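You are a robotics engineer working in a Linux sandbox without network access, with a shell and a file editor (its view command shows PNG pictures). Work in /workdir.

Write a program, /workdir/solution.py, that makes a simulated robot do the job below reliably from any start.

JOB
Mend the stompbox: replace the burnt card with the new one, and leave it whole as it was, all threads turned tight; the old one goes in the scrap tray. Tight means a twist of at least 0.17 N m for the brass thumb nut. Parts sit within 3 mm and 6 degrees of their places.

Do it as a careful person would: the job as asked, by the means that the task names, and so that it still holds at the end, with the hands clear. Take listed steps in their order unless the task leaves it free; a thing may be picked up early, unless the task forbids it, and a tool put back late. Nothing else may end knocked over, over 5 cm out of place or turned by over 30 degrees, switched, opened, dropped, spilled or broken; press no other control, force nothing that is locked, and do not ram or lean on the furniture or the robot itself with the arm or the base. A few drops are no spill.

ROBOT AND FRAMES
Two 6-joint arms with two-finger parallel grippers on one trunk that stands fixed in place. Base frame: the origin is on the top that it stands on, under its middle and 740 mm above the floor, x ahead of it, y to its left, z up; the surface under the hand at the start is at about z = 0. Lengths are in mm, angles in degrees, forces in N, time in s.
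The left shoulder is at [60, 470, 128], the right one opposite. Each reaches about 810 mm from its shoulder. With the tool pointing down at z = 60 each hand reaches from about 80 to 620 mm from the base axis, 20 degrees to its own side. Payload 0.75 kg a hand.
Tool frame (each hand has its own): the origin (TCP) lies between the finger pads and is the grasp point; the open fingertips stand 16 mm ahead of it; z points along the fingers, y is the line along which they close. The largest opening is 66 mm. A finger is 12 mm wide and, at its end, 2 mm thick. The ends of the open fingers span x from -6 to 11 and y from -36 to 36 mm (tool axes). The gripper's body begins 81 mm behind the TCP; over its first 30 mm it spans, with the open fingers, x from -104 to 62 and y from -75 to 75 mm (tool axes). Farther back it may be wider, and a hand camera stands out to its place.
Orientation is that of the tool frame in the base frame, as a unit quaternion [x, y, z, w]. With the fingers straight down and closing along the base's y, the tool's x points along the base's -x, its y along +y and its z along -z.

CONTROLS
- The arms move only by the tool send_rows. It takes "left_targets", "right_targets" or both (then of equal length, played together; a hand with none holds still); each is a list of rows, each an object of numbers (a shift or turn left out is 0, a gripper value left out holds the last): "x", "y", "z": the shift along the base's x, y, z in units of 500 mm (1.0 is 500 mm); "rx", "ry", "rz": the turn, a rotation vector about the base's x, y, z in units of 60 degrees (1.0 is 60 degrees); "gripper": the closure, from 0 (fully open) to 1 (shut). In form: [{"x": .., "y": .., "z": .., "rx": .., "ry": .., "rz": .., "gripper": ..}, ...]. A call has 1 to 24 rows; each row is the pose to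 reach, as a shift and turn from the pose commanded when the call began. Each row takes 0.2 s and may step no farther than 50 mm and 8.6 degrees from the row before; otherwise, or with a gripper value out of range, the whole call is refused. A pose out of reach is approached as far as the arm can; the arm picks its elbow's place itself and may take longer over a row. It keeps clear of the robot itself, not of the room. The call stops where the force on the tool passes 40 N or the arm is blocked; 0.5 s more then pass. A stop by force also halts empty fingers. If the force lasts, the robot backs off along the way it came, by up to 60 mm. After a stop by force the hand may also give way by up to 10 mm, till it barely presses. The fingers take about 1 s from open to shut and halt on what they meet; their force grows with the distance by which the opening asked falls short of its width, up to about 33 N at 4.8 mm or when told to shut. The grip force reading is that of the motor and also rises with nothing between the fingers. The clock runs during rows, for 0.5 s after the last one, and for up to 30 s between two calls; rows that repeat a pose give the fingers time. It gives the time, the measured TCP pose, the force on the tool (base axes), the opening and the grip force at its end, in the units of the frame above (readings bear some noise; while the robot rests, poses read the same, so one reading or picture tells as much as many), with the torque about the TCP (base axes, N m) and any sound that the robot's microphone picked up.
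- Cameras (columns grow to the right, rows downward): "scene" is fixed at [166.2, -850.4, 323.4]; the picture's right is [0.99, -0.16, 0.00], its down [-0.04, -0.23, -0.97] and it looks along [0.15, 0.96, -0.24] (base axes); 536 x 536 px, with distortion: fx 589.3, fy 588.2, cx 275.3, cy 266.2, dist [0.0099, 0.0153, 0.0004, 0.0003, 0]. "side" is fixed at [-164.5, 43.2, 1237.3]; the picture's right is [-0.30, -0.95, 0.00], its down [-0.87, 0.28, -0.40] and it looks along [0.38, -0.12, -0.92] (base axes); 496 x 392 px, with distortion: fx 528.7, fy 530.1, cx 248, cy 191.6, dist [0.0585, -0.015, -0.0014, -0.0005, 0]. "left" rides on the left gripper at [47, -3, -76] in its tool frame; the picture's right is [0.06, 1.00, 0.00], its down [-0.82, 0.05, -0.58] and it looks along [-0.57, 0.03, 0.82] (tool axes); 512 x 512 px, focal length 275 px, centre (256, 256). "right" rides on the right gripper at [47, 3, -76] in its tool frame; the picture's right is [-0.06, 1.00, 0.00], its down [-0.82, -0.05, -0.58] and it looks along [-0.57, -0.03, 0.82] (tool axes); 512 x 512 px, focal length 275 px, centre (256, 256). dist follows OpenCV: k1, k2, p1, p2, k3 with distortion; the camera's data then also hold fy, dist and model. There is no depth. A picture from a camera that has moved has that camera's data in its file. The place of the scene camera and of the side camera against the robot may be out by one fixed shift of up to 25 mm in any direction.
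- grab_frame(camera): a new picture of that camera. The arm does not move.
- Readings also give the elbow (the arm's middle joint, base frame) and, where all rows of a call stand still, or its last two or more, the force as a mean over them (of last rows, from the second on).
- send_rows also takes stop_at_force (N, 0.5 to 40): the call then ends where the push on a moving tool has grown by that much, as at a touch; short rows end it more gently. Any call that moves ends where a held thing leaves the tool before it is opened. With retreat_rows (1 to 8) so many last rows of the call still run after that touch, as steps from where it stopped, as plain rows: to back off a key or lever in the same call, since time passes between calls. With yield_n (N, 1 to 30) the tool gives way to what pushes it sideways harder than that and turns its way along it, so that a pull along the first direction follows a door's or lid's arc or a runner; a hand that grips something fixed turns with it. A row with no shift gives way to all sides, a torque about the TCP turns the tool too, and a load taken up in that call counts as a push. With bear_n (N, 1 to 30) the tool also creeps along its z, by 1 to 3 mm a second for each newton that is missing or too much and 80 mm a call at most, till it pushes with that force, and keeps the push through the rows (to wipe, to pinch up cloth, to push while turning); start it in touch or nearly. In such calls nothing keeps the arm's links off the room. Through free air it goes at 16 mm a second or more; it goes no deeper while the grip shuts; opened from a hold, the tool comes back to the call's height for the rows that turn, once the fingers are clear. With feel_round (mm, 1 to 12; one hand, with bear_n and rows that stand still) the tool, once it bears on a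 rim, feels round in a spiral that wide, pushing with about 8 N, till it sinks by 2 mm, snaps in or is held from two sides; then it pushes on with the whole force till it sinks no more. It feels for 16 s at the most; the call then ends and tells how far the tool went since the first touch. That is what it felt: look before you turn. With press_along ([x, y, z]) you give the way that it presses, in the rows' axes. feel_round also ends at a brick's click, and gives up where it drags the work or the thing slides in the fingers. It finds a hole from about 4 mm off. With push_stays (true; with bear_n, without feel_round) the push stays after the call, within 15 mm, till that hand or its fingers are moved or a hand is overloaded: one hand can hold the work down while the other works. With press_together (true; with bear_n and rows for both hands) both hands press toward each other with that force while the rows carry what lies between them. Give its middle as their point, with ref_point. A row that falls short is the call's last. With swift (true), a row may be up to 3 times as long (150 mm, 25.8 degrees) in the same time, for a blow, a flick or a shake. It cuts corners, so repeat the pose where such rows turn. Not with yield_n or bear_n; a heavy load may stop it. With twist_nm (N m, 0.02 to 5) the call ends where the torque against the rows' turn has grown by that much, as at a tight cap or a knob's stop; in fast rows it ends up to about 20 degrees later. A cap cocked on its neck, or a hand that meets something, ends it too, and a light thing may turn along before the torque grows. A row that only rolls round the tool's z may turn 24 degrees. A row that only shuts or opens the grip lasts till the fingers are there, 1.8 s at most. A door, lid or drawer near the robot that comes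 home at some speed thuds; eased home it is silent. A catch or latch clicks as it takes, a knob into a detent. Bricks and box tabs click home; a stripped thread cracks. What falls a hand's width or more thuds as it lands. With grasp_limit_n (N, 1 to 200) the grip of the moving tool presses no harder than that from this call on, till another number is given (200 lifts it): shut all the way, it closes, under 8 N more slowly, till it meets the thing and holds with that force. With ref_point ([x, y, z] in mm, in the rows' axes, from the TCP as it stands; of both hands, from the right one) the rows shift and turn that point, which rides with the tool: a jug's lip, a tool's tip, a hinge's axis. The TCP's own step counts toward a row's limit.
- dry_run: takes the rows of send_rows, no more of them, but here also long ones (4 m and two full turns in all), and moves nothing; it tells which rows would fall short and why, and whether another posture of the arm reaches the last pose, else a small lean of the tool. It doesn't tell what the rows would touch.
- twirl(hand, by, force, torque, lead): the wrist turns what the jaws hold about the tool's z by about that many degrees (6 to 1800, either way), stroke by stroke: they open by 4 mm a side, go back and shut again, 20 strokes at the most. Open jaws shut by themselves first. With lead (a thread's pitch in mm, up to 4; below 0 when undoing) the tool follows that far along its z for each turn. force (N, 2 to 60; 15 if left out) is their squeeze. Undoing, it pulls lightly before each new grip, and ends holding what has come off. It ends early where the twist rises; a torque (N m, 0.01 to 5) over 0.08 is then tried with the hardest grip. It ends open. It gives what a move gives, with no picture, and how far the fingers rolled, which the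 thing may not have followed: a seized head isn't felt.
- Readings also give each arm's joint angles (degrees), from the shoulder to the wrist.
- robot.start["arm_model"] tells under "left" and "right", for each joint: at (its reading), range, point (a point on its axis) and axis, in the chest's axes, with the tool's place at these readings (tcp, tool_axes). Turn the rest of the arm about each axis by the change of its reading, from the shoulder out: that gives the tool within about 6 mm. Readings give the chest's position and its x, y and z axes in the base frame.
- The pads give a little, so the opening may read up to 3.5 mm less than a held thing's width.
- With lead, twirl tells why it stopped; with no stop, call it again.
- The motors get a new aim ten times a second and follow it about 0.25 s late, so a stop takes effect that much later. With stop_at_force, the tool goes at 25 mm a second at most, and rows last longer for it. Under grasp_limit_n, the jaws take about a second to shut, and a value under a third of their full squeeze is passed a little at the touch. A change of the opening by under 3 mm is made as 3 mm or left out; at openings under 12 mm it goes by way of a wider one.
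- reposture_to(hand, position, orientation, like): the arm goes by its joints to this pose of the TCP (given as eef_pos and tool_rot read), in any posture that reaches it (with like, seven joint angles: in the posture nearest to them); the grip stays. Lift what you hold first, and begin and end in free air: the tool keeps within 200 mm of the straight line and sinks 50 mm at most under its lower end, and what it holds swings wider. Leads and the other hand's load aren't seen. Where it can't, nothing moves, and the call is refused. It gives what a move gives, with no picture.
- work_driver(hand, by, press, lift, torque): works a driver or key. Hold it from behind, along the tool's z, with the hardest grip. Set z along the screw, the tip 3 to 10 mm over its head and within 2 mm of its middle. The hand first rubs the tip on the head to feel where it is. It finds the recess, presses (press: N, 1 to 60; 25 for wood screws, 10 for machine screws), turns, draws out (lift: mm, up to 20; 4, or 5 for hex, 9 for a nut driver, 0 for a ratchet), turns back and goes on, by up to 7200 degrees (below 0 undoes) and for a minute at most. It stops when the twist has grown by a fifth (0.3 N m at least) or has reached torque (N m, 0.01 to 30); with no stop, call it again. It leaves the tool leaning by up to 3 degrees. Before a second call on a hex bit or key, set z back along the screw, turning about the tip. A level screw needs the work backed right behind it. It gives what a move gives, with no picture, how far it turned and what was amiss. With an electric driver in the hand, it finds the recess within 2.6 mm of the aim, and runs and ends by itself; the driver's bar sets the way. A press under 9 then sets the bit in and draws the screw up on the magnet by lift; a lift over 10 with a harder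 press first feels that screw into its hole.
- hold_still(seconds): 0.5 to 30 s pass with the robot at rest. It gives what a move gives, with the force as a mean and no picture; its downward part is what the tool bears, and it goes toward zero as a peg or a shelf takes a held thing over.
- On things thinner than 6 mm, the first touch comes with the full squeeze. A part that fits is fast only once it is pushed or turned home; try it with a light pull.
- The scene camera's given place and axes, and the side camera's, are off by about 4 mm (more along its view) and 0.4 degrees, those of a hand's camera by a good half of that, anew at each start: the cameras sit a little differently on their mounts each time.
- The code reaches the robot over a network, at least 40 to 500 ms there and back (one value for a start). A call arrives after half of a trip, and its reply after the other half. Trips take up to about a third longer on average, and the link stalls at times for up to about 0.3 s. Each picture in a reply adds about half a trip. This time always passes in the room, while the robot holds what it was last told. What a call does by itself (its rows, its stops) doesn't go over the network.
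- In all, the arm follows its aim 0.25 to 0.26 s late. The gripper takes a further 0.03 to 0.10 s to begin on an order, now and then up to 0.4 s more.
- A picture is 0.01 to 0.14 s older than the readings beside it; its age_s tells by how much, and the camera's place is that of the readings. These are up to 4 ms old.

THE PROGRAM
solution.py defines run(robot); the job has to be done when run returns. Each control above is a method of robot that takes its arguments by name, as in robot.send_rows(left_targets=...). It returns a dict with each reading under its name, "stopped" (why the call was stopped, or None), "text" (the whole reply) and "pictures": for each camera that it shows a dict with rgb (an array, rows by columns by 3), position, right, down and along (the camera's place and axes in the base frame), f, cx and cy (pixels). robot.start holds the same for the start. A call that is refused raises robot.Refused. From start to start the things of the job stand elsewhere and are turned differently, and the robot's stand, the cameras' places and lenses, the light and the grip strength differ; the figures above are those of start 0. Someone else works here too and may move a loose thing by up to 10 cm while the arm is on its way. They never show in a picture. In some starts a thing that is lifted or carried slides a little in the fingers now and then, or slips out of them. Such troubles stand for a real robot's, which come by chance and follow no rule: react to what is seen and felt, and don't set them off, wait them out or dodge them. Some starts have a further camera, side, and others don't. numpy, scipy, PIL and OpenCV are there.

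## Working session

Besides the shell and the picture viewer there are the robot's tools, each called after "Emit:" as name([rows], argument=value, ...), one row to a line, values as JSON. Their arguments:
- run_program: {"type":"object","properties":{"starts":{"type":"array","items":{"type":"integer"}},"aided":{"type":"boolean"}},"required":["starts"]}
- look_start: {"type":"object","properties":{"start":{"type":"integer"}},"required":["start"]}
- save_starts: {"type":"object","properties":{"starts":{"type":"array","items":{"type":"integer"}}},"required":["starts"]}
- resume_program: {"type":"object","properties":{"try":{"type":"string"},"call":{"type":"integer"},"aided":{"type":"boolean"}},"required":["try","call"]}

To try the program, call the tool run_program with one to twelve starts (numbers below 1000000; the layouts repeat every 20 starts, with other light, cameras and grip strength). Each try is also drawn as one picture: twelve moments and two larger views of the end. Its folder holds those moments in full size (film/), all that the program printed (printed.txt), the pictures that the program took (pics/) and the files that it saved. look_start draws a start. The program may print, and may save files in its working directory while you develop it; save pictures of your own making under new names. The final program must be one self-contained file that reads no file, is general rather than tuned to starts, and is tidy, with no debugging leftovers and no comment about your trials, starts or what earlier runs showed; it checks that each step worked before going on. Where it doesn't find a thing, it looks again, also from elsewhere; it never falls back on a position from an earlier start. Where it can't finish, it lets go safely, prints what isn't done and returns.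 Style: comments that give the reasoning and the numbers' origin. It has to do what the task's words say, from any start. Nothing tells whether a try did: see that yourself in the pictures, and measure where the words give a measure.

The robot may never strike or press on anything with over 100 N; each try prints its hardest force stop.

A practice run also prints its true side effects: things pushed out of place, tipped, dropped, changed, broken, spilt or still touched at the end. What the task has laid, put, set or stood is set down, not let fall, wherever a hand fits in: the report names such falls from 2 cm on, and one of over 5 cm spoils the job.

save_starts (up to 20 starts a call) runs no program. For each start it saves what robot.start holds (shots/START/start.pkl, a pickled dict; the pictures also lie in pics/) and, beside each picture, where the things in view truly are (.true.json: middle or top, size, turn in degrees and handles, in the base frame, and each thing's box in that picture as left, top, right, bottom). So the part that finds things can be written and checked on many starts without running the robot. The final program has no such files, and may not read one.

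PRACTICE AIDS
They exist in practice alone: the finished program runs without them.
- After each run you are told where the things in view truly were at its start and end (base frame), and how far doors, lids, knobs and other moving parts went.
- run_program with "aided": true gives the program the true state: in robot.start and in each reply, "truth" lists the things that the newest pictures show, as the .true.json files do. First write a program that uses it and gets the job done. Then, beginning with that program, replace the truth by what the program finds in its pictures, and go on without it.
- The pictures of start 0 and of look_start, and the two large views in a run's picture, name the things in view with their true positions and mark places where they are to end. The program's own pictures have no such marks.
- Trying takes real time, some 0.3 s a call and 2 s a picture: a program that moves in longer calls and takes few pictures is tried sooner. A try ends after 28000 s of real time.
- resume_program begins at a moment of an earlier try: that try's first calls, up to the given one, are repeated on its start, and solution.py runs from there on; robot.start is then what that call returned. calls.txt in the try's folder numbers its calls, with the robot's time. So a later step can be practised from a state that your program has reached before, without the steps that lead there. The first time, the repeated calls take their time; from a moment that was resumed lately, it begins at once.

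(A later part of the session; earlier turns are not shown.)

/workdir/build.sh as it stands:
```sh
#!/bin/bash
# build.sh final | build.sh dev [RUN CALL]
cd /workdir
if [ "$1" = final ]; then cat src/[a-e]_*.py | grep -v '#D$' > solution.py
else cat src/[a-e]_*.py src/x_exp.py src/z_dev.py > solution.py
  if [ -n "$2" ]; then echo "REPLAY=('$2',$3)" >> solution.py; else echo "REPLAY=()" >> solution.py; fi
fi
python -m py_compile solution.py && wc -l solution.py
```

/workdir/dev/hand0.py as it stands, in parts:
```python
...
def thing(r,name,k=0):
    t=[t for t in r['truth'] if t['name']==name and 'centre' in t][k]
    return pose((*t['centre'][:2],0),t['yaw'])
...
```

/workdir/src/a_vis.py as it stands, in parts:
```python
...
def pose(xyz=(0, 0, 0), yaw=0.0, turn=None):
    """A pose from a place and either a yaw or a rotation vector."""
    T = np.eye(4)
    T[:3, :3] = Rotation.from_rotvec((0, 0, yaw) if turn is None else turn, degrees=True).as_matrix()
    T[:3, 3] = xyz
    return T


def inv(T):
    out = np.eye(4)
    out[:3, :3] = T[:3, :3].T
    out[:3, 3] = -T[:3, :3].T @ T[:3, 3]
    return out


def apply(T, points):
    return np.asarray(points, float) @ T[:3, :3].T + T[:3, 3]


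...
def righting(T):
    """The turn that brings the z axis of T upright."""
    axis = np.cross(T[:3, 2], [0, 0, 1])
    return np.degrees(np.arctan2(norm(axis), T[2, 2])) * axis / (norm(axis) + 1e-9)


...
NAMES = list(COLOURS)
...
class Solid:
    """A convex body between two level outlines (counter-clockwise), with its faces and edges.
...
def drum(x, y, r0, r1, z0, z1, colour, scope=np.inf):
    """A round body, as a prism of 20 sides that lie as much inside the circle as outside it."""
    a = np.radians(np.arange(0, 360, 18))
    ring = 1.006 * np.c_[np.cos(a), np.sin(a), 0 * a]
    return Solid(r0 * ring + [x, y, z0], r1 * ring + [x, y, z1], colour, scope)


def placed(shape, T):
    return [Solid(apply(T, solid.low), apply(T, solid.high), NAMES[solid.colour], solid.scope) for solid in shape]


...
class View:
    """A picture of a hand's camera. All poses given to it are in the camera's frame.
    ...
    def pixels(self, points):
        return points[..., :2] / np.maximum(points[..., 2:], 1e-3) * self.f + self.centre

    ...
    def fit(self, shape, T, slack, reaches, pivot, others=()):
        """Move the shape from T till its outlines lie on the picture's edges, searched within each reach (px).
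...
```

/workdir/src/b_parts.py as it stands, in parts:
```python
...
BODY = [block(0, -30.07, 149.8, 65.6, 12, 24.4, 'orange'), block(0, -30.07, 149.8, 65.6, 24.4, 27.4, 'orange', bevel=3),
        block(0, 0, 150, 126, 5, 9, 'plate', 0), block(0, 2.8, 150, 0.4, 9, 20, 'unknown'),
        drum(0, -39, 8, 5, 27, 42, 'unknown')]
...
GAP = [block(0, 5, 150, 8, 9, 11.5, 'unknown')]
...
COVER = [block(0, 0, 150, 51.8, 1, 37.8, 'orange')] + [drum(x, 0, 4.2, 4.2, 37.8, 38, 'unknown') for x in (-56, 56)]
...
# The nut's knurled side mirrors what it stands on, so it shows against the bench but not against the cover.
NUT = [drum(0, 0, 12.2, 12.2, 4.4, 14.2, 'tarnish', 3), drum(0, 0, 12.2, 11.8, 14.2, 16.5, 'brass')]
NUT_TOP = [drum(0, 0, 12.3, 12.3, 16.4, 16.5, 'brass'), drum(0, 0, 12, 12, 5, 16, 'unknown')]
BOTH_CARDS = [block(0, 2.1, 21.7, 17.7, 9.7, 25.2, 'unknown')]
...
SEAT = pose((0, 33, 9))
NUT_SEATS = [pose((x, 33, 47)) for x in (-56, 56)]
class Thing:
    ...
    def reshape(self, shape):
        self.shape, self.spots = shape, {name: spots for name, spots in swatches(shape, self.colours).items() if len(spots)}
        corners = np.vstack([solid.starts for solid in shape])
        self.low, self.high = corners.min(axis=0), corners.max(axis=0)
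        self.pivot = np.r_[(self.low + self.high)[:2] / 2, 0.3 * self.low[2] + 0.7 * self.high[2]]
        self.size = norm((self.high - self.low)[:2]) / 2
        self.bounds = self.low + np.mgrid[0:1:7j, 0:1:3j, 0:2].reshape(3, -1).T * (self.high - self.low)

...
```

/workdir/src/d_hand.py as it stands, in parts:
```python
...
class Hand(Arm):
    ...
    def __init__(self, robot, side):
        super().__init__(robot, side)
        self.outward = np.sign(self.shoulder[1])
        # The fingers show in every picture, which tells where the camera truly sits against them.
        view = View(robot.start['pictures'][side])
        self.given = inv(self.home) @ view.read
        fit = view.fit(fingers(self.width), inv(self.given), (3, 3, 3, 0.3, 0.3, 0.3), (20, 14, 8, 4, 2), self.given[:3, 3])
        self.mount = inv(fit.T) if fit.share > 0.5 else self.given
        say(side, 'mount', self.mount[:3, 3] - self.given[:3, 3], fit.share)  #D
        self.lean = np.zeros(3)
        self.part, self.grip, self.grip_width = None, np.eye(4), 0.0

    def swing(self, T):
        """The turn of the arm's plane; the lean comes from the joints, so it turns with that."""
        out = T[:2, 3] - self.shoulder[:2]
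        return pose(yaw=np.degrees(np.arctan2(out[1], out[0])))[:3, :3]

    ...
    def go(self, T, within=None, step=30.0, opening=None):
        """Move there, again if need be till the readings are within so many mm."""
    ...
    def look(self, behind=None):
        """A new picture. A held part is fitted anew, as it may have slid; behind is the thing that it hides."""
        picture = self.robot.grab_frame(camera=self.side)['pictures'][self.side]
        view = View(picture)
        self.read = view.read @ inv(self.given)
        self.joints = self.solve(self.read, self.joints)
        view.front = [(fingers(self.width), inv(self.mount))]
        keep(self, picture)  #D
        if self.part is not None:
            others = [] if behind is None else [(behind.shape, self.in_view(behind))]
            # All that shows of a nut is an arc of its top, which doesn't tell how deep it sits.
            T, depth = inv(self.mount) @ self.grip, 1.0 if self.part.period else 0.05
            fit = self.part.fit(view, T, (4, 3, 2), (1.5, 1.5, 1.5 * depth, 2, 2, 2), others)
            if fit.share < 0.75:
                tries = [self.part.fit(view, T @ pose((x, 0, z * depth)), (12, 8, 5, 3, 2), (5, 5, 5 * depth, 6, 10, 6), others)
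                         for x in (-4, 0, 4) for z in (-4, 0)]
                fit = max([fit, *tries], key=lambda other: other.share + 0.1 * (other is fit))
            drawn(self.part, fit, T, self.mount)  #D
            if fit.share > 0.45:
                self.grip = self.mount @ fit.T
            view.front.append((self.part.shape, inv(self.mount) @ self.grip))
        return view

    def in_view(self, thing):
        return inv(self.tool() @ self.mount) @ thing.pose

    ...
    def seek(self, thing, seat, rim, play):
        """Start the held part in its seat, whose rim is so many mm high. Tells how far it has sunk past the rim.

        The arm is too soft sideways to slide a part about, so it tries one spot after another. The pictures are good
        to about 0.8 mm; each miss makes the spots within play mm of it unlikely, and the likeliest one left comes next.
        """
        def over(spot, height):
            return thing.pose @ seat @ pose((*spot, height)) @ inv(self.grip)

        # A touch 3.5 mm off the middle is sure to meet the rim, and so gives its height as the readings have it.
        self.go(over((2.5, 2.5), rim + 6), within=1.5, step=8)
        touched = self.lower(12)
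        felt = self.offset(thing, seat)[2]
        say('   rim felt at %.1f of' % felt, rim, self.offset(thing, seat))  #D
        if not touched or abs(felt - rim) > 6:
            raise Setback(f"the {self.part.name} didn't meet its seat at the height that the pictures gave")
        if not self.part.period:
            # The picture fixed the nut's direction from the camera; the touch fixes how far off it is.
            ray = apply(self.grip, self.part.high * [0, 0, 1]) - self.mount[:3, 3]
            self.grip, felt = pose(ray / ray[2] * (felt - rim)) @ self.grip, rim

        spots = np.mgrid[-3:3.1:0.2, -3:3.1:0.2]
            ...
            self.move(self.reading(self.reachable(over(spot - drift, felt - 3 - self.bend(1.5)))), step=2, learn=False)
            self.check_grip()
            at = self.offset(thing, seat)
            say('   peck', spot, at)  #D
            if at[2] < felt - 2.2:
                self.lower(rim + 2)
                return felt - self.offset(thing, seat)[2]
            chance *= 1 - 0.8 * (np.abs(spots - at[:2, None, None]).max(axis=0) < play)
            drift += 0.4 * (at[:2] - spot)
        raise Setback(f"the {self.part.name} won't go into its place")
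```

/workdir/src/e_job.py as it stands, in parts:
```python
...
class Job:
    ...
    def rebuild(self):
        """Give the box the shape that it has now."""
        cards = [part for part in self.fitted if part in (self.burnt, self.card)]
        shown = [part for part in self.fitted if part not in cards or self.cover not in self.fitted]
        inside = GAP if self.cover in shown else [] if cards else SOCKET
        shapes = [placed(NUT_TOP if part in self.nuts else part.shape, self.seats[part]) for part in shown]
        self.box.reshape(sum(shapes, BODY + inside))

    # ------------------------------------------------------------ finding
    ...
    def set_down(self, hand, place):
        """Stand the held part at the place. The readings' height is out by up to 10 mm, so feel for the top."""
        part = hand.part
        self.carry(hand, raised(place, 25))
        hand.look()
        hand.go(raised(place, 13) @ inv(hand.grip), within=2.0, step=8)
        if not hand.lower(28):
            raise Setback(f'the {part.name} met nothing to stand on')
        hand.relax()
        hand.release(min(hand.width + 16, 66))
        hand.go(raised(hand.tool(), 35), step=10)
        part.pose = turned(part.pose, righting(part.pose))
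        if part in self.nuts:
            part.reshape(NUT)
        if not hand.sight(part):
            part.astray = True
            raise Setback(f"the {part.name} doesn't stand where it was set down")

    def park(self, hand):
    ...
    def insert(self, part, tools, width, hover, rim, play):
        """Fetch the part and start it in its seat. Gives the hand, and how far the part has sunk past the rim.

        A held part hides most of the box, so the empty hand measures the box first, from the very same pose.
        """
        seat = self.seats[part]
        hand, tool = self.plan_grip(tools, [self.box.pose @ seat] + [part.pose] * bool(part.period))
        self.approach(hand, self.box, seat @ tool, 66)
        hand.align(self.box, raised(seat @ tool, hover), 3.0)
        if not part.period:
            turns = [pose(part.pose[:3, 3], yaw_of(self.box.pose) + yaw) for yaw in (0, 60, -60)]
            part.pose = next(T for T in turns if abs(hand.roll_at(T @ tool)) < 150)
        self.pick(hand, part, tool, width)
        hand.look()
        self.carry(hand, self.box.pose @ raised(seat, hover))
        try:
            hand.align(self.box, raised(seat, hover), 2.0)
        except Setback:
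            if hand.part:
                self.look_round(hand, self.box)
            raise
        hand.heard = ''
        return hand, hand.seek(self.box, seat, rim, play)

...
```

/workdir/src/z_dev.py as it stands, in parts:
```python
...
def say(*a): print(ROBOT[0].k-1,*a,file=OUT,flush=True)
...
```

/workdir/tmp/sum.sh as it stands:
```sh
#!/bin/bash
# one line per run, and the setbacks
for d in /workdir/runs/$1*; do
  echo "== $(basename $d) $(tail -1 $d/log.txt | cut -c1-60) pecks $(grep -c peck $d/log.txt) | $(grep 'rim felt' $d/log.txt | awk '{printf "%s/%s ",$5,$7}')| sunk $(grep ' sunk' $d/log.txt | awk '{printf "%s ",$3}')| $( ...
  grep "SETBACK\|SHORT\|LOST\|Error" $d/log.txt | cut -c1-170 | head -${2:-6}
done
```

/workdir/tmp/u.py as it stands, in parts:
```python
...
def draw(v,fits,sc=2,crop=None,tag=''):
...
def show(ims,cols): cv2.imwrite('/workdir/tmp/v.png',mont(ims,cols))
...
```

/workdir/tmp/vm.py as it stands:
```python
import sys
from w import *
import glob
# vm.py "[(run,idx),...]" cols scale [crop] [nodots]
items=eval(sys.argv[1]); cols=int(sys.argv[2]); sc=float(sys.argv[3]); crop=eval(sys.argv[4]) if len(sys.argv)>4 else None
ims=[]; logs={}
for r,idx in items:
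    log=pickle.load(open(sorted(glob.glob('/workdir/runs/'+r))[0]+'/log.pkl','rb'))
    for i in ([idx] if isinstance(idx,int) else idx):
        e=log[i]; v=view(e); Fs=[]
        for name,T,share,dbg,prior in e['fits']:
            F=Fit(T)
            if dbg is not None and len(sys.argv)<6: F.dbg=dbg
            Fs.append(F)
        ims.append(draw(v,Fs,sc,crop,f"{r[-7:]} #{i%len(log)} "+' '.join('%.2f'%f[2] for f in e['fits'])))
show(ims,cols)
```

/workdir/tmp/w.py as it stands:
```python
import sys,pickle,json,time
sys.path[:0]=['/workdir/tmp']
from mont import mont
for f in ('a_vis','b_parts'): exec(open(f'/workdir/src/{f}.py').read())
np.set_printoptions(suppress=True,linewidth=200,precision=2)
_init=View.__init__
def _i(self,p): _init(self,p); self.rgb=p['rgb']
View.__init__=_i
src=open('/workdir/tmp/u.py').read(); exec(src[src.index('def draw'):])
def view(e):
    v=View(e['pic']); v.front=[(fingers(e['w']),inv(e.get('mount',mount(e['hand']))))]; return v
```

Emit:
run_program(starts=[3,10], aided=true)

```text
start 3: the program ran to its end; ended at 1162 s after 566 calls; force stops 0; side effects: none; picture: runs/031_start3/film.png
truly, at the start (base frame, mm): stompbox middle [282.0, 59.0, 29.0], turned -70.0 degrees; stompbox cover middle [313.0, 71.0, 28.0], turned -70.0 degrees; new card middle [246.0, 276.0, 22.0], turned -76.0 degrees; brass thumb nut middle [294.0, 123.0, 55.0], turned -70.0 degrees; brass thumb nut middle [332.0, 18.0, 55.0], turned -70.0 degrees; scrap tray top [261.0, -188.0, 4.0], turned -68.0 degrees; stompbox leaflet middle [533.0, 42.0, 133.0], turned -93.0 degrees; scrap tray middle [261.0, -188.0, 13.0], turned -68.0 degrees; spares board middle [235.0, 273.0, 8.0], turned -76.0 degrees; red synth plug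 middle [220.0, 506.0, 7.0], turned -90.0 degrees; red synth lead middle [336.0, 518.0, 2.0]; blue synth lead middle [336.0, -418.0, 2.0]; blue synth plug middle [220.0, -406.0, 7.0], turned -90.0 degrees; red synth plug middle [220.0, 530.0, 7.0], turned -90.0 degrees
truly, at the end (base frame, mm): stompbox middle [271.0, 57.0, 29.0], turned -67.0 degrees; stompbox cover middle [301.0, 69.0, 28.0], turned -67.0 degrees; new card middle [301.0, 70.0, 22.0], turned -67.0 degrees; brass thumb nut middle [279.0, 121.0, 55.0], turned 154.0 degrees; brass thumb nut middle [323.0, 18.0, 55.0], turned 134.0 degrees; burnt card middle [259.0, -185.0, 17.0], turned 116.0 degrees; scrap tray top [261.0, -188.0, 4.0], turned -68.0 degrees; spares board middle [235.0, 273.0, 8.0], turned -76.0 degrees; blue synth plug middle [220.0, -406.0, 7.0], turned -90.0 degrees; blue synth plug middle [220.0, -431.0, 7.0], turned -90.0 degrees; green synth plug middle [220.0, -452.0, 7.0], turned -90.0 degrees; green synth plug middle [220.0, -477.0, 7.0], turned -90.0 degrees; scrap tray middle [261.0, -188.0, 13.0], turned -68.0 degrees; blue synth lead middle [336.0, -418.0, 2.0]; white synth plug middle [220.0, -498.0, 7.0], turned -90.0 degrees; red synth plug middle [220.0, 506.0, 7.0], turned -90.0 degrees
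The stompbox is mended.

start 10: the program ran to its end; ended at 895 s after 509 calls; force stops 0; side effects: none; picture: runs/031_start10/film.png
truly, at the start (base frame, mm): stompbox middle [217.0, -1.0, 29.0], turned -97.0 degrees; stompbox cover middle [250.0, -5.0, 28.0], turned -97.0 degrees; new card middle [308.0, 236.0, 22.0], turned -102.0 degrees; brass thumb nut middle [257.0, 50.0, 55.0], turned -97.0 degrees; brass thumb nut middle [242.0, -61.0, 55.0], turned -97.0 degrees; scrap tray top [292.0, -204.0, 4.0], turned -74.0 degrees; scrap tray middle [292.0, -204.0, 13.0], turned -74.0 degrees; spares board middle [296.0, 239.0, 8.0], turned -102.0 degrees; stompbox leaflet middle [573.0, 27.0, 133.0], turned -96.0 degrees; blue synth plug middle [270.0, -456.0, 7.0], turned -90.0 degrees; blue synth lead middle [386.0, -468.0, 2.0]; blue synth plug middle [270.0, -481.0, 7.0], turned -90.0 degrees; red synth plug middle [270.0, 455.0, 7.0], turned -90.0 degrees; red synth lead middle [386.0, 468.0, 2.0]; green synth plug middle [270.0, -502.0, 7.0], turned -90.0 degrees; red synth plug middle [270.0, 480.0, 7.0], turned -90.0 degrees
truly, at the end (base frame, mm): stompbox middle [211.0, -1.0, 29.0], turned -98.0 degrees; stompbox cover middle [245.0, -5.0, 28.0], turned -98.0 degrees; new card middle [244.0, -6.0, 22.0], turned -99.0 degrees; brass thumb nut middle [252.0, 50.0, 55.0], turned 94.0 degrees; brass thumb nut middle [236.0, -61.0, 55.0], turned 107.0 degrees; burnt card middle [288.0, -202.0, 17.0], turned -72.0 degrees; scrap tray top [292.0, -204.0, 4.0], turned -74.0 degrees; spares board middle [296.0, 239.0, 8.0], turned -102.0 degrees; blue synth plug middle [270.0, -456.0, 7.0], turned -90.0 degrees; red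 synth plug middle [270.0, 455.0, 7.0], turned -90.0 degrees; scrap tray middle [292.0, -204.0, 13.0], turned -74.0 degrees; blue synth plug middle [270.0, -481.0, 7.0], turned -90.0 degrees; red synth plug middle [270.0, 480.0, 7.0], turned -90.0 degrees; green synth plug middle [270.0, -502.0, 7.0], turned -90.0 degrees; yellow synth plug middle [270.0, 502.0, 7.0], turned -90.0 degrees; green synth plug middle [270.0, -527.0, 7.0], turned -90.0 degrees
The stompbox is mended.
```

```bash
cd /workdir; tmp/sum.sh 031; grep -v "lower\|   stroke\|   pry" runs/031_start3/log.txt | cut -c1-150 | awk '/put the burnt/{f=1} f' | head -120
```

```text
== 031_start10 509 ===== end cpu 16 t=895 pecks 6 | 7.3/7 13.2/12 13.4/10 11.6/10 | sunk 6.5 12.8 4.5 3.9 | The stompbox is mended.
== 031_start3 566 ===== end cpu 15 t=1162 pecks 14 | 6.7/7 13.0/12 9.9/10 14.4/10 | sunk 6.3 13.1 4.1 3.8 | The stompbox is mended.
201 ===== put the burnt card in the tray t=454
201 grip left 0 cost -0
205   #27 l saw stompbox 0.96 302 at [270.97  50.15  -0.12] -74.2 moved [  0.69 -14.33  -1.12  -3.47] lean [-1.62  0.71] spare 87
207   #28 l saw stompbox 0.93 344 at [270.93  49.4    0.17] -74.4 moved [ 0.49 -0.13  0.24 -0.17] lean [-1.69  0.64] spare 99
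207    align [-0.54  0.3   0.11 -0.08  0.1  -0.24]
210   #29 l saw new card 0.97 389 at [248.49 276.56   9.28] -78.8 moved [ 2.62 -3.45 -1.06 -0.82] lean [-1.54  0.67] spare 265
214   #30 l saw new card 0.98 451 at [247.57 275.17   9.4 ] -79.2 moved [ 0.56 -0.27  0.08 -0.39] lean [-2.05  0.66] spare 293
214    align [-1.32 -1.03 -0.59 -0.11  0.08 -0.65]
216   #31 l saw new card 0.92 482 at [247.36 275.11   9.57] -79.4 moved [ 0.13 -0.31  0.17 -0.14] lean [-1.94  0.69] spare 303
216    align [-0.5   1.01 -0.51 -0.09  0.2  -0.22]
219 hold new card 16.8
221   #32 held new card 0.85 277 moved [ 0.09 -0.13  0.19  0.34  0.16  0.1 ] at [ 4.29 -2.11 30.02] sd [0.08 0.09 0.18 0.5  0.3  0.18]
227   #33 held new card 0.91 265 moved [ 0.05  0.01 -0.02 -0.02  0.04  0.01] at [ 4.34 -2.1  30.  ] sd [0.08 0.1  0.18 0.54 0.31 0.19]
227   #33 l saw stompbox 0.88 145 at [271.1   49.47   0.11] -74.4 moved [ 0.09 -0.03  0.02 -0.02] lean [-1.54  0.67] spare 100
227    align [ 0.28 -0.51  0.7  -0.28  0.28 -0.08]
236    rim felt at 6.7 of 7 [ 6.39  0.43  6.74  0.13 -0.66 -0.39]
242    peck [0. 0.] [ 0.32 -0.84  1.89  0.06  0.01 -0.08]
245 HEARD snap
245 sunk 6.3
247 ===== plug in the new card t=541
247 grip left 0 cost -1
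250   #34 l saw stompbox 0.94 440 at [271.92  49.31   0.28] -74.2 moved [0.38 0.69 0.2  0.2 ] lean [-1.51  0.66] spare 85
252   #35 l saw stompbox 0.91 433 at [270.91  49.4    0.59] -74.4 moved [-0.42  0.05  0.08 -0.18] lean [-1.91  0.74] spare 92
252    align [-0.52  2.77  0.04 -0.02  0.08 -0.28]
254   #36 l saw cover 0.97 424 at [ 99.63 169.56   1.01] -71.3 moved [-0.07  0.24  0.28  0.37] lean [-1.89  0.72] spare 240
256   #37 l saw cover 1.00 574 at [ 99.32 169.31   0.9 ] -71.6 moved [-0.16 -0.38 -0.1  -0.28] lean [-1.86  0.62] spare 264
256    align [ 0.08  1.03 -1.2  -0.03  0.27 -0.44]
260   #38 l saw cover 1.00 683 at [ 98.93 169.19   0.72] -71.8 moved [ 0.03 -0.59 -0.19 -0.19] lean [-1.75  0.67] spare 275
260    align [ 0.56  0.64 -1.01  0.04  0.2   0.19]
263 hold cover 51.3
265   #39 held cover 0.98 794 moved [ 0.67 -0.36  0.26  0.13  0.1   0.07] at [ 5.5  -0.01 39.03] sd [0.06 0.04 0.09 0.29 0.11 0.06]
271   #40 held cover 0.98 753 moved [ 0.23 -0.14 -0.16  0.13  0.21  0.04] at [ 5.72 -0.15 38.87] sd [0.08 0.06 0.14 0.3  0.14 0.09]
271   #40 l saw stompbox 0.88 149 at [271.04  49.33   0.61] -74.4 moved [ 0.07  0.04  0.05 -0.02] lean [-1.89  0.72] spare 94
271    align [ 1.59 -1.11  0.43 -0.31 -0.54  0.08]
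276    rim felt at 13.0 of 12 [ 5.42  3.03 12.96  0.3  -0.52 -0.1 ]
280    peck [0. 0.] [-0.92 -0.4   8.93 -0.1   0.2   0.15]
286 sunk 13.1
288 ===== put the cover back t=614
288 grip left 0.0 cost 0
291   #41 l saw stompbox 0.81 435 at [269.47  49.18   1.69] -74.5 moved [-0.27 -1.63  1.1  -0.1 ] lean [-1.84  0.71] spare 137
293   #42 l saw stompbox 0.75 340 at [267.98  46.83   2.6 ] -74.4 moved [-0.37 -1.18 -0.21  0.14] lean [-2.47 -0.07] spare 147
293    align [-2.17 -1.59  0.22 -0.2   0.08  0.02]
295   #43 l saw thumb nut 0.91 52 at [371.85 166.42   2.84] -74.4 moved [ 0.14  1.14 -1.16  0.  ] lean [-2.28 -0.17] spare 126
297   #44 l saw thumb nut 0.89 81 at [370.72 166.82   3.01] -74.4 moved [-0.69 -0.99  0.17  0.  ] lean [-2.28 -0.17] spare 150
297    align [ 0.77  0.28 -0.33 -0.08 -0.2   0.24]
300   #45 l saw thumb nut 0.93 90 at [370.09 166.71   2.73] -74.4 moved [-0.05 -0.63 -0.28 -0.  ] lean [-2.28 -0.17] spare 156
300    align [-1.08  0.04  0.4  -0.08 -0.08  0.07]
305 hold thumb nut 23.9
307   #46 held thumb nut 0.55 27 moved [ 0.79 -0.46  0.   -0.02  0.03 -0.  ] at [ 1.7  -0.55 20.57] sd [0.18 0.24 0.07 0.7  0.69 0.01]
314   #47 held thumb nut 0.64 32 moved [ 0.39  0.53 -0.   -0.01 -0.01  0.  ] at [ 2.09 -0.02 20.57] sd [0.25 0.21 0.07 0.7  0.7  0.01]
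314   #47 l saw stompbox 0.85 392 at [268.3   46.83   2.71] -74.3 moved [-0.01 -0.07  0.2   0.05] lean [-2.28 -0.17] spare 147
314    align [-0.2  -0.   -0.84  0.12  0.18 -0.17]
323    rim felt at 9.9 of 10 [ 4.25  1.58  9.91  0.22 -0.65 -0.15]
328    peck [0. 0.] [ 1.78  0.36  9.71  0.03 -0.39  0.09]
334    peck [0. 0.] [ 1.44  0.29 10.    0.14 -0.4   0.2 ]
338    peck [0. 0.] [-0.5  -0.66  9.11 -0.15 -0.01 -0.05]
342    peck [0.  0.2] [-0.28 -0.83  9.01 -0.14  0.1  -0.05]
348    peck [0.  0.4] [ 1.19  0.15  9.9   0.14 -0.4  -0.04]
354    peck [-0.2  0.4] [-0.39  0.29 10.    0.12 -0.52 -0.04]
357    peck [0.2 0.6] [ 0.01  1.37  9.9   0.06 -0.17  0.09]
360    peck [ 0.4 -0.2] [ 0.43  0.16  9.8   0.15 -0.29  0.2 ]
365    peck [-1.   0.4] [-0.39  0.55  9.9   0.04 -0.28  0.09]
371    peck [ 0.6 -0.8] [ 1.42  1.08  9.8   0.04 -0.28  0.09]
375    peck [ 0.6 -0.8] [-0.87 -1.33  5.91 -0.24  0.23  0.08]
377 sunk 4.1
445 tight [0.09 0.09 0.08 0.11 0.13 0.03 0.09 0.05 0.11] 27 [0.08 0.09 0.1  0.1  0.13 0.18 0.17 0.21 0.24 0.31]
445 tight  [281.2 114.7  70.1] f [0.1, 1.7, 0.5] tq -0.39 w 23.2 33.3 q6 42.5 lag -1.50  stompbox 269,53,29/-70/0 brass thu 280,117,55/152/0 brass thu
446 ===== tighten the first nut t=922
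446 grip left 0.0 cost 1
449   #48 l saw stompbox 0.77 453 at [270.36  49.97  -1.28] -71.3 moved [-2.55  2.7  -4.    2.99] lean [-2.23 -0.24] spare 34
452   #49 l saw stompbox 0.80 376 at [270.04  50.12  -1.08] -71.5 moved [-0.58  0.68  0.16 -0.21] lean [-2.62 -0.31] spare 48
452    align [ 0.84  1.35 -1.97 -0.11 -0.23 -0.26]
454   #50 l saw thumb nut 0.89 50 at [189.26 -54.48   5.46] -71.5 moved [ 0.24 -2.14  1.33  0.  ] lean [-2.79 -0.15] spare 27
456   #51 l saw thumb nut 0.89 84 at [189.12 -53.78   4.94] -71.5 moved [-0.71  0.08 -0.52  0.  ] lean [-2.79 -0.15] spare 46
456    align [-0.48  1.82 -2.49  0.04 -0.18 -0.21]
458   #52 l saw thumb nut 0.89 82 at [189.26 -53.24   4.37] -71.5 moved [-0.47  0.3  -0.57  0.  ] lean [-2.79 -0.15] spare 53
458    align [-0.95  1.86 -2.76  0.21 -0.01  0.  ]
462   #53 l saw thumb nut 0.82 79 at [189.13 -53.54   4.08] -71.5 moved [ 0.25 -0.2  -0.29  0.  ] lean [-2.79 -0.15] spare 55
462    align [-0.3  -0.35  0.73  0.09 -0.15  0.05]
465 hold thumb nut 23.5
467   #54 held thumb nut 0.67 34 moved [ 1.13 -0.67  0.01  0.02  0.01  0.  ] at [ 0.8   0.4  20.93] sd [0.3  0.2  0.07 0.7  0.7  0.01]
474   #55 held thumb nut 0.55 28 moved [ 0.15  0.05  0.    0.01 -0.    0.  ] at [ 0.96  0.45 20.93] sd [0.23 0.23 0.07 0.7  0.7  0.01]
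474   #55 l saw stompbox 0.78 383 at [269.4   50.16  -0.92] -71.4 moved [-0.   -0.23 -0.08  0.1 ] lean [-2.79 -0.15] spare 50
474    align [-1.   -0.04 -0.15  0.25  0.04  0.11]
481    rim felt at 14.4 of 10 [ 2.76  1.22 14.39  0.02 -0.52 -0.09]
486    peck [0. 0.] [-0.84  0.33  6.3   0.06 -0.27  0.15]
489 sunk 3.8
563 tight [0.07 0.09 0.08 0.07 0.08 0.05 0.06 0.12 0.09] 33 [0.05 0.06 0.08 0.05 0.11 0.16 0.2  0.24 0.26 0.28]
563 tight  [321.5  16.3  72.6] f [-4.6, 7.0, 1.2] tq -0.36 w 23.5 32.8 q6 24.4 lag -1.26  stompbox 271,57,29/-67/0 brass thu 279,121,55/154/0 brass th
564 ===== tighten the second nut t=1156
566 ===== end cpu 15 t=1162
```

```bash
cd /workdir/tmp; grep "saw stompbox" ../runs/031_start10/log.txt | tail -6 | cut -c1-100; python vm.py "[('031_start3',[42,49]),('031_start10',[-7])]" 3 1.4 "(70,0,440,300)"; cp v.png v1.png;  python vm.py "[('031_start3',[41,42,48,49]),('031_start10',[-8,-7])]" 6 3 "(215,130,301,250)" nodots; python -c "
import cv2,numpy as np
a=cv2.imread('v1.png');b=cv2.imread('v.png');w=max(a.shape[1],b.shape[1])
cv2.imwrite('v.png',np.vstack([np.pad(x,((0,0),(0,w-x.shape[1]),(0,0))) for x in (a,b)]))"
```

```text
278   #40 l saw stompbox 0.89 454 at [214.96   0.19   0.96] -93.6 moved [2.7  3.91 0.33 9.45] lean [
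283   #41 l saw stompbox 0.95 411 at [216.42   0.1    0.82] -93.2 moved [0.12 0.95 0.05 0.42] lean [
301   #46 l saw stompbox 0.93 416 at [215.99   0.36   0.69] -93.2 moved [-0.06 -0.19 -0.12 -0.08] le
389   #47 r saw stompbox 0.89 460 at [216.98   6.24   0.72] -101.2 moved [-5.83  0.6   0.1  -7.99] l
391   #48 r saw stompbox 0.92 426 at [216.9    6.96   1.27] -101.2 moved [ 0.64  0.1  -0.09  0.03] l
411   #53 r saw stompbox 0.94 430 at [217.49   6.6    1.24] -101.3 moved [ 0.05  0.61  0.09 -0.06] l
```

View /workdir/tmp/v.png

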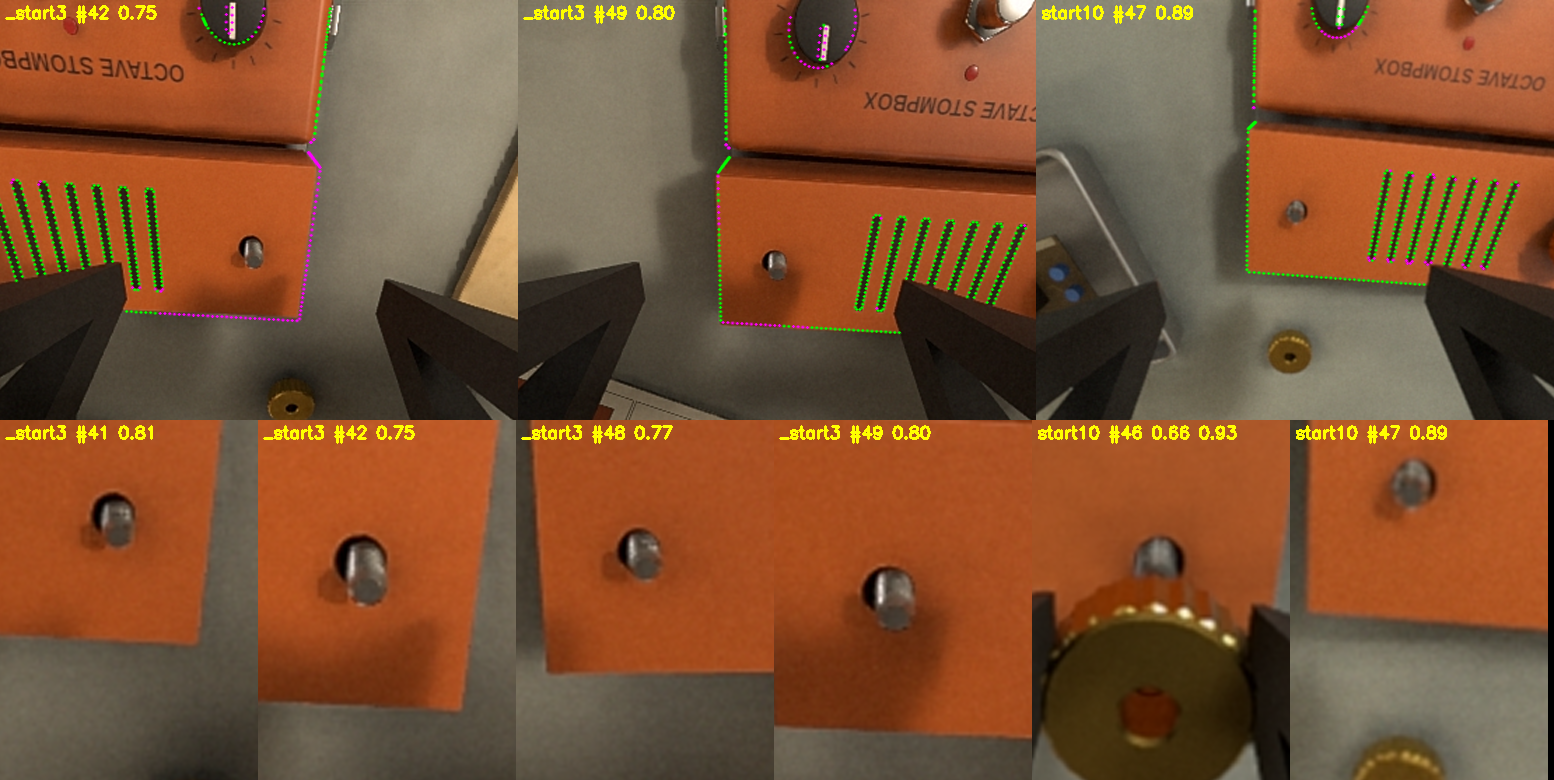

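```bash
cd /workdir && python - <<'E'
p='src/b_parts.py'; s=open(p).read()
s=s.replace("NUT = [drum(0, 0, 12.2, 12.2, 4.4, 14.2, 'tarnish', 3), drum(0, 0, 12.2, 11.8, 14.2, 16.5, 'brass')]","NUT = [drum(0, 0, 12.5, 12.5, 4.2, 14.2, 'tarnish', 3), drum(0, 0, 12.5, 12.1, 14.2, 16.5, 'brass')]")
s=s.replace("NUT_TOP = [drum(0, 0, 12.3, 12.3, 16.4, 16.5, 'brass'), drum(0, 0, 12, 12, 5, 16, 'unknown')]","NUT_TOP = [drum(0, 0, 12.1, 12.1, 16.4, 16.5, 'brass'), drum(0, 0, 12.5, 12.5, 4.2, 15, 'unknown')]\nSTUD = [drum(0, 0, 3, 3, 0, 9.2, 'plate'), drum(0, 0, 3, 2.2, 9.2, 10, 'plate'), drum(0, 0, 5, 5, 0, 0.2, 'unknown')]")
open(p,'w').write(s)
p='src/a_vis.py'; s=open(p).read()
s=s.replace("""def placed(shape, T):
    return [Solid(apply(T, solid.low), apply(T, solid.high), NAMES[solid.colour], solid.scope) for solid in shape]""","""def placed(shape, T, scope=np.inf):
    return [Solid(apply(T, solid.low), apply(T, solid.high), NAMES[solid.colour], min(solid.scope, scope)) for solid in shape]""")
open(p,'w').write(s)
E
cd tmp; cat > t37.py <<'E'
from w import *
ims=[]
for run,idx,sg in (('031_start3',[41,42],1),('031_start3',[48,49],0),('031_start10',[40,41],1),('031_start10',[47,48],0)):
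    log=pickle.load(open(f'../runs/{run}/log.pkl','rb'))
    for i in idx:
        e=log[i]; v=view(e); T=e['fits'][0][1]
        sh=placed(BODY,np.eye(4),0)+GAP+placed(COVER,SEAT)
        F=v.fit(sh,T,(8,8,8,4,4,6),(6,4,2),(0,0,40))
        seat=min(NUT_SEATS,key=lambda S:norm(apply(F.T@S,(0,0,0))[:2]))
        G=v.fit(STUD,F.T@seat,(1,1,.01,.01,.01,.01),(4,3,2),(0,0,8),[(COVER,F.T@SEAT)])
        W=e['tool']@e['mount']@F.T
        print(run,i,'%.2f'%F.share,F.count,F.spread,W[:3,3],righting(W)[:2],'stud %.2f'%G.share,G.count,(inv(F.T@seat)@G.T)[:2,3])
        c=v.pixels(apply(G.T,(0,0,5))); ims.append(draw(v,[G],5,(c[0]-19,c[1]-19,c[0]+19,c[1]+19)))
for run,idx in (('031_start3',[46,47,54,55]),('031_start10',[45,46,52,53])):
    log=pickle.load(open(f'../runs/{run}/log.pkl','rb'))
    for i in idx:
        e=log[i]; v=view(e); T=e['fits'][0][1]
        oth=[(placed(COVER,SEAT),e['fits'][1][1])] if len(e['fits'])>1 else []
        G=v.fit(NUT_TOP,T,(1.5,1.5,.07,.7,.7,.01),(4,3,2),(0,0,13),oth); print(run,i,G.share,G.count,(e['mount']@G.T)[:3,3])
        c=v.pixels(apply(G.T,(0,0,14))); ims.append(draw(v,[G],2,(c[0]-47,c[1]-47,c[0]+47,c[1]+47)))
show(ims,8)
E
python t37.py
```

```text
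031_start3 41 0.97 379 [0.12 0.16 0.42 0.56 0.23 0.13] [269.22  47.58   0.6 ] [-0.17 -0.05] stud 0.75 12 [-0.73  0.21]
031_start3 42 0.99 369 [0.17 0.17 0.42 0.68 0.26 0.28] [268.69  45.33   1.43] [ 1.23 -0.02] stud 1.00 18 [-0.96  0.41]
031_start3 48 0.95 381 [0.12 0.16 0.39 0.57 0.28 0.13] [270.21  48.46  -0.54] [0.91 0.27] stud 1.00 18 [-0.52 -0.5 ]
031_start3 49 0.97 350 [0.1  0.14 0.28 0.45 0.26 0.14] [269.83  48.96  -0.26] [ 0.86 -0.02] stud 1.00 21 [-0.71 -0.48]
031_start10 40 0.96 354 [0.14 0.15 0.41 0.63 0.23 0.13] [215.24   0.37   0.77] [-0.09  0.21] stud 1.00 14 [-0.08 -0.97]
031_start10 41 0.99 357 [0.17 0.17 0.42 0.65 0.28 0.25] [216.28   0.2    0.98] [0.2 0.1] stud 1.00 18 [ 0.2 -1. ]
031_start10 47 0.92 358 [0.13 0.17 0.47 0.68 0.35 0.15] [217.09   6.51   0.63] [ 0.4  -0.11] stud 1.00 14 [ 0.22 -1.11]
031_start10 48 0.98 369 [0.18 0.19 0.46 0.72 0.29 0.27] [216.9    7.3    1.49] [-0.54 -0.46] stud 1.00 18 [ 0.53 -1.48]
031_start3 46 0.7894736842105263 30 [ 1.87 -0.11 20.57]
031_start3 47 0.8947368421052632 34 [ 1.84  0.09 20.57]
031_start3 54 0.9210526315789473 35 [ 0.63  0.31 20.93]
031_start3 55 0.8947368421052632 34 [ 0.84  0.15 20.93]
031_start10 45 0.9210526315789473 35 [ 0.19  0.15 20.92]
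031_start10 46 0.8947368421052632 34 [ 0.2   0.06 20.92]
031_start10 52 0.9473684210526315 36 [-0.08  0.17 20.11]
031_start10 53 0.9473684210526315 36 [-0.08  0.06 20.11]
```

View /workdir/tmp/v.png

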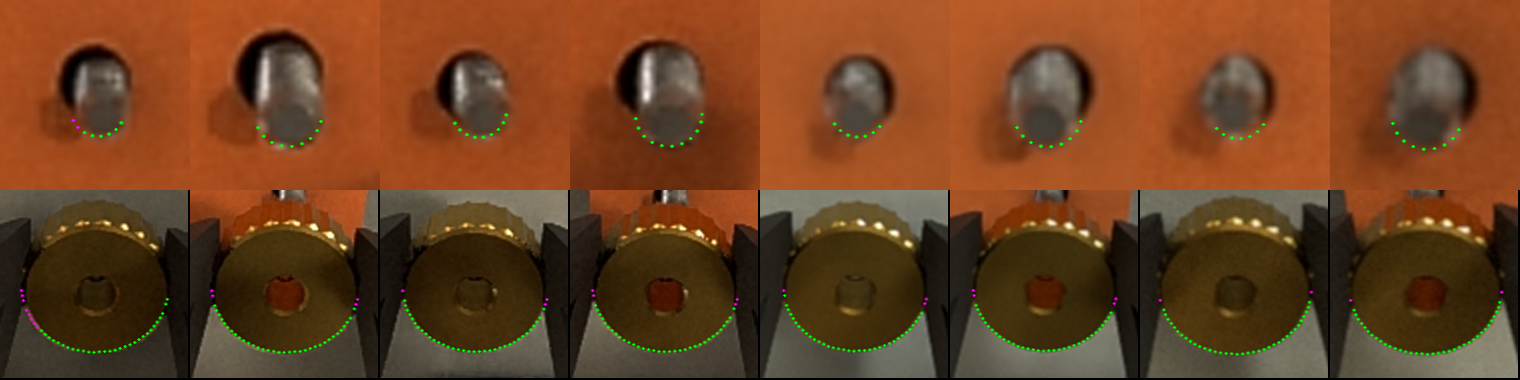

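```bash
cd /workdir && python - <<'E'
p='src/e_job.py'; s=open(p).read()
s=s.replace("""        self.box.reshape(sum(shapes, BODY + inside))
""","""        # Put back, the cover sits up to 1.3 mm off its place, so it alone is fitted; the body's edges would disagree.
        body = placed(BODY, np.eye(4), scope=0) if self.card in cards and self.cover in shown else BODY
        self.box.reshape(sum(shapes, body + inside))
""")
s=s.replace("""        if not part.period:
            turns =""","""        if part in self.nuts:
            box = hand.in_view(self.box)
            stud = hand.view.fit(STUD, box @ seat, (1, 1, 0.01, 0.01, 0.01, 0.01), (4, 3, 2), (0, 0, 0), [(COVER, box @ SEAT)])
            say('   stud', stud.share, stud.count, (inv(box @ seat) @ stud.T)[:2, 3])  #D
            seat = inv(box) @ stud.T if stud.share > 0.6 else seat
            turns =""")
open(p,'w').write(s)
p='src/d_hand.py'; s=open(p).read()
s=s.replace("        self.lean = np.zeros(3)\n","        self.lean, self.view = np.zeros(3), view\n")
s=s.replace("        view = View(picture)\n","        self.view = view = View(picture)\n")
s=s.replace("""        # A touch 3.5 mm off the middle is sure to meet the rim, and so gives its height as the readings have it.
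        self.go(over((2.5, 2.5), rim + 6), within=1.5, step=8)
""","""        # A touch 3.5 mm off the middle is sure to meet the rim, and so gives its height as the readings have it.
        # It lies across the arm's plane, as a push makes the tool creep along that plane.
        aside = thing.pose[:3, :3].T @ self.swing(self.read)[:, 1]
        self.go(over(3.5 * aside[:2], rim + 6), within=1.2, step=8)
""")
s=s.replace("""            drift += 0.4 * (at[:2] - spot)
""","""            drift, felt = drift + 0.4 * (at[:2] - spot), max(felt, at[2] - 1.5)
""")
open(p,'w').write(s)
E
./build.sh dev
```

```text
1331 solution.py
```

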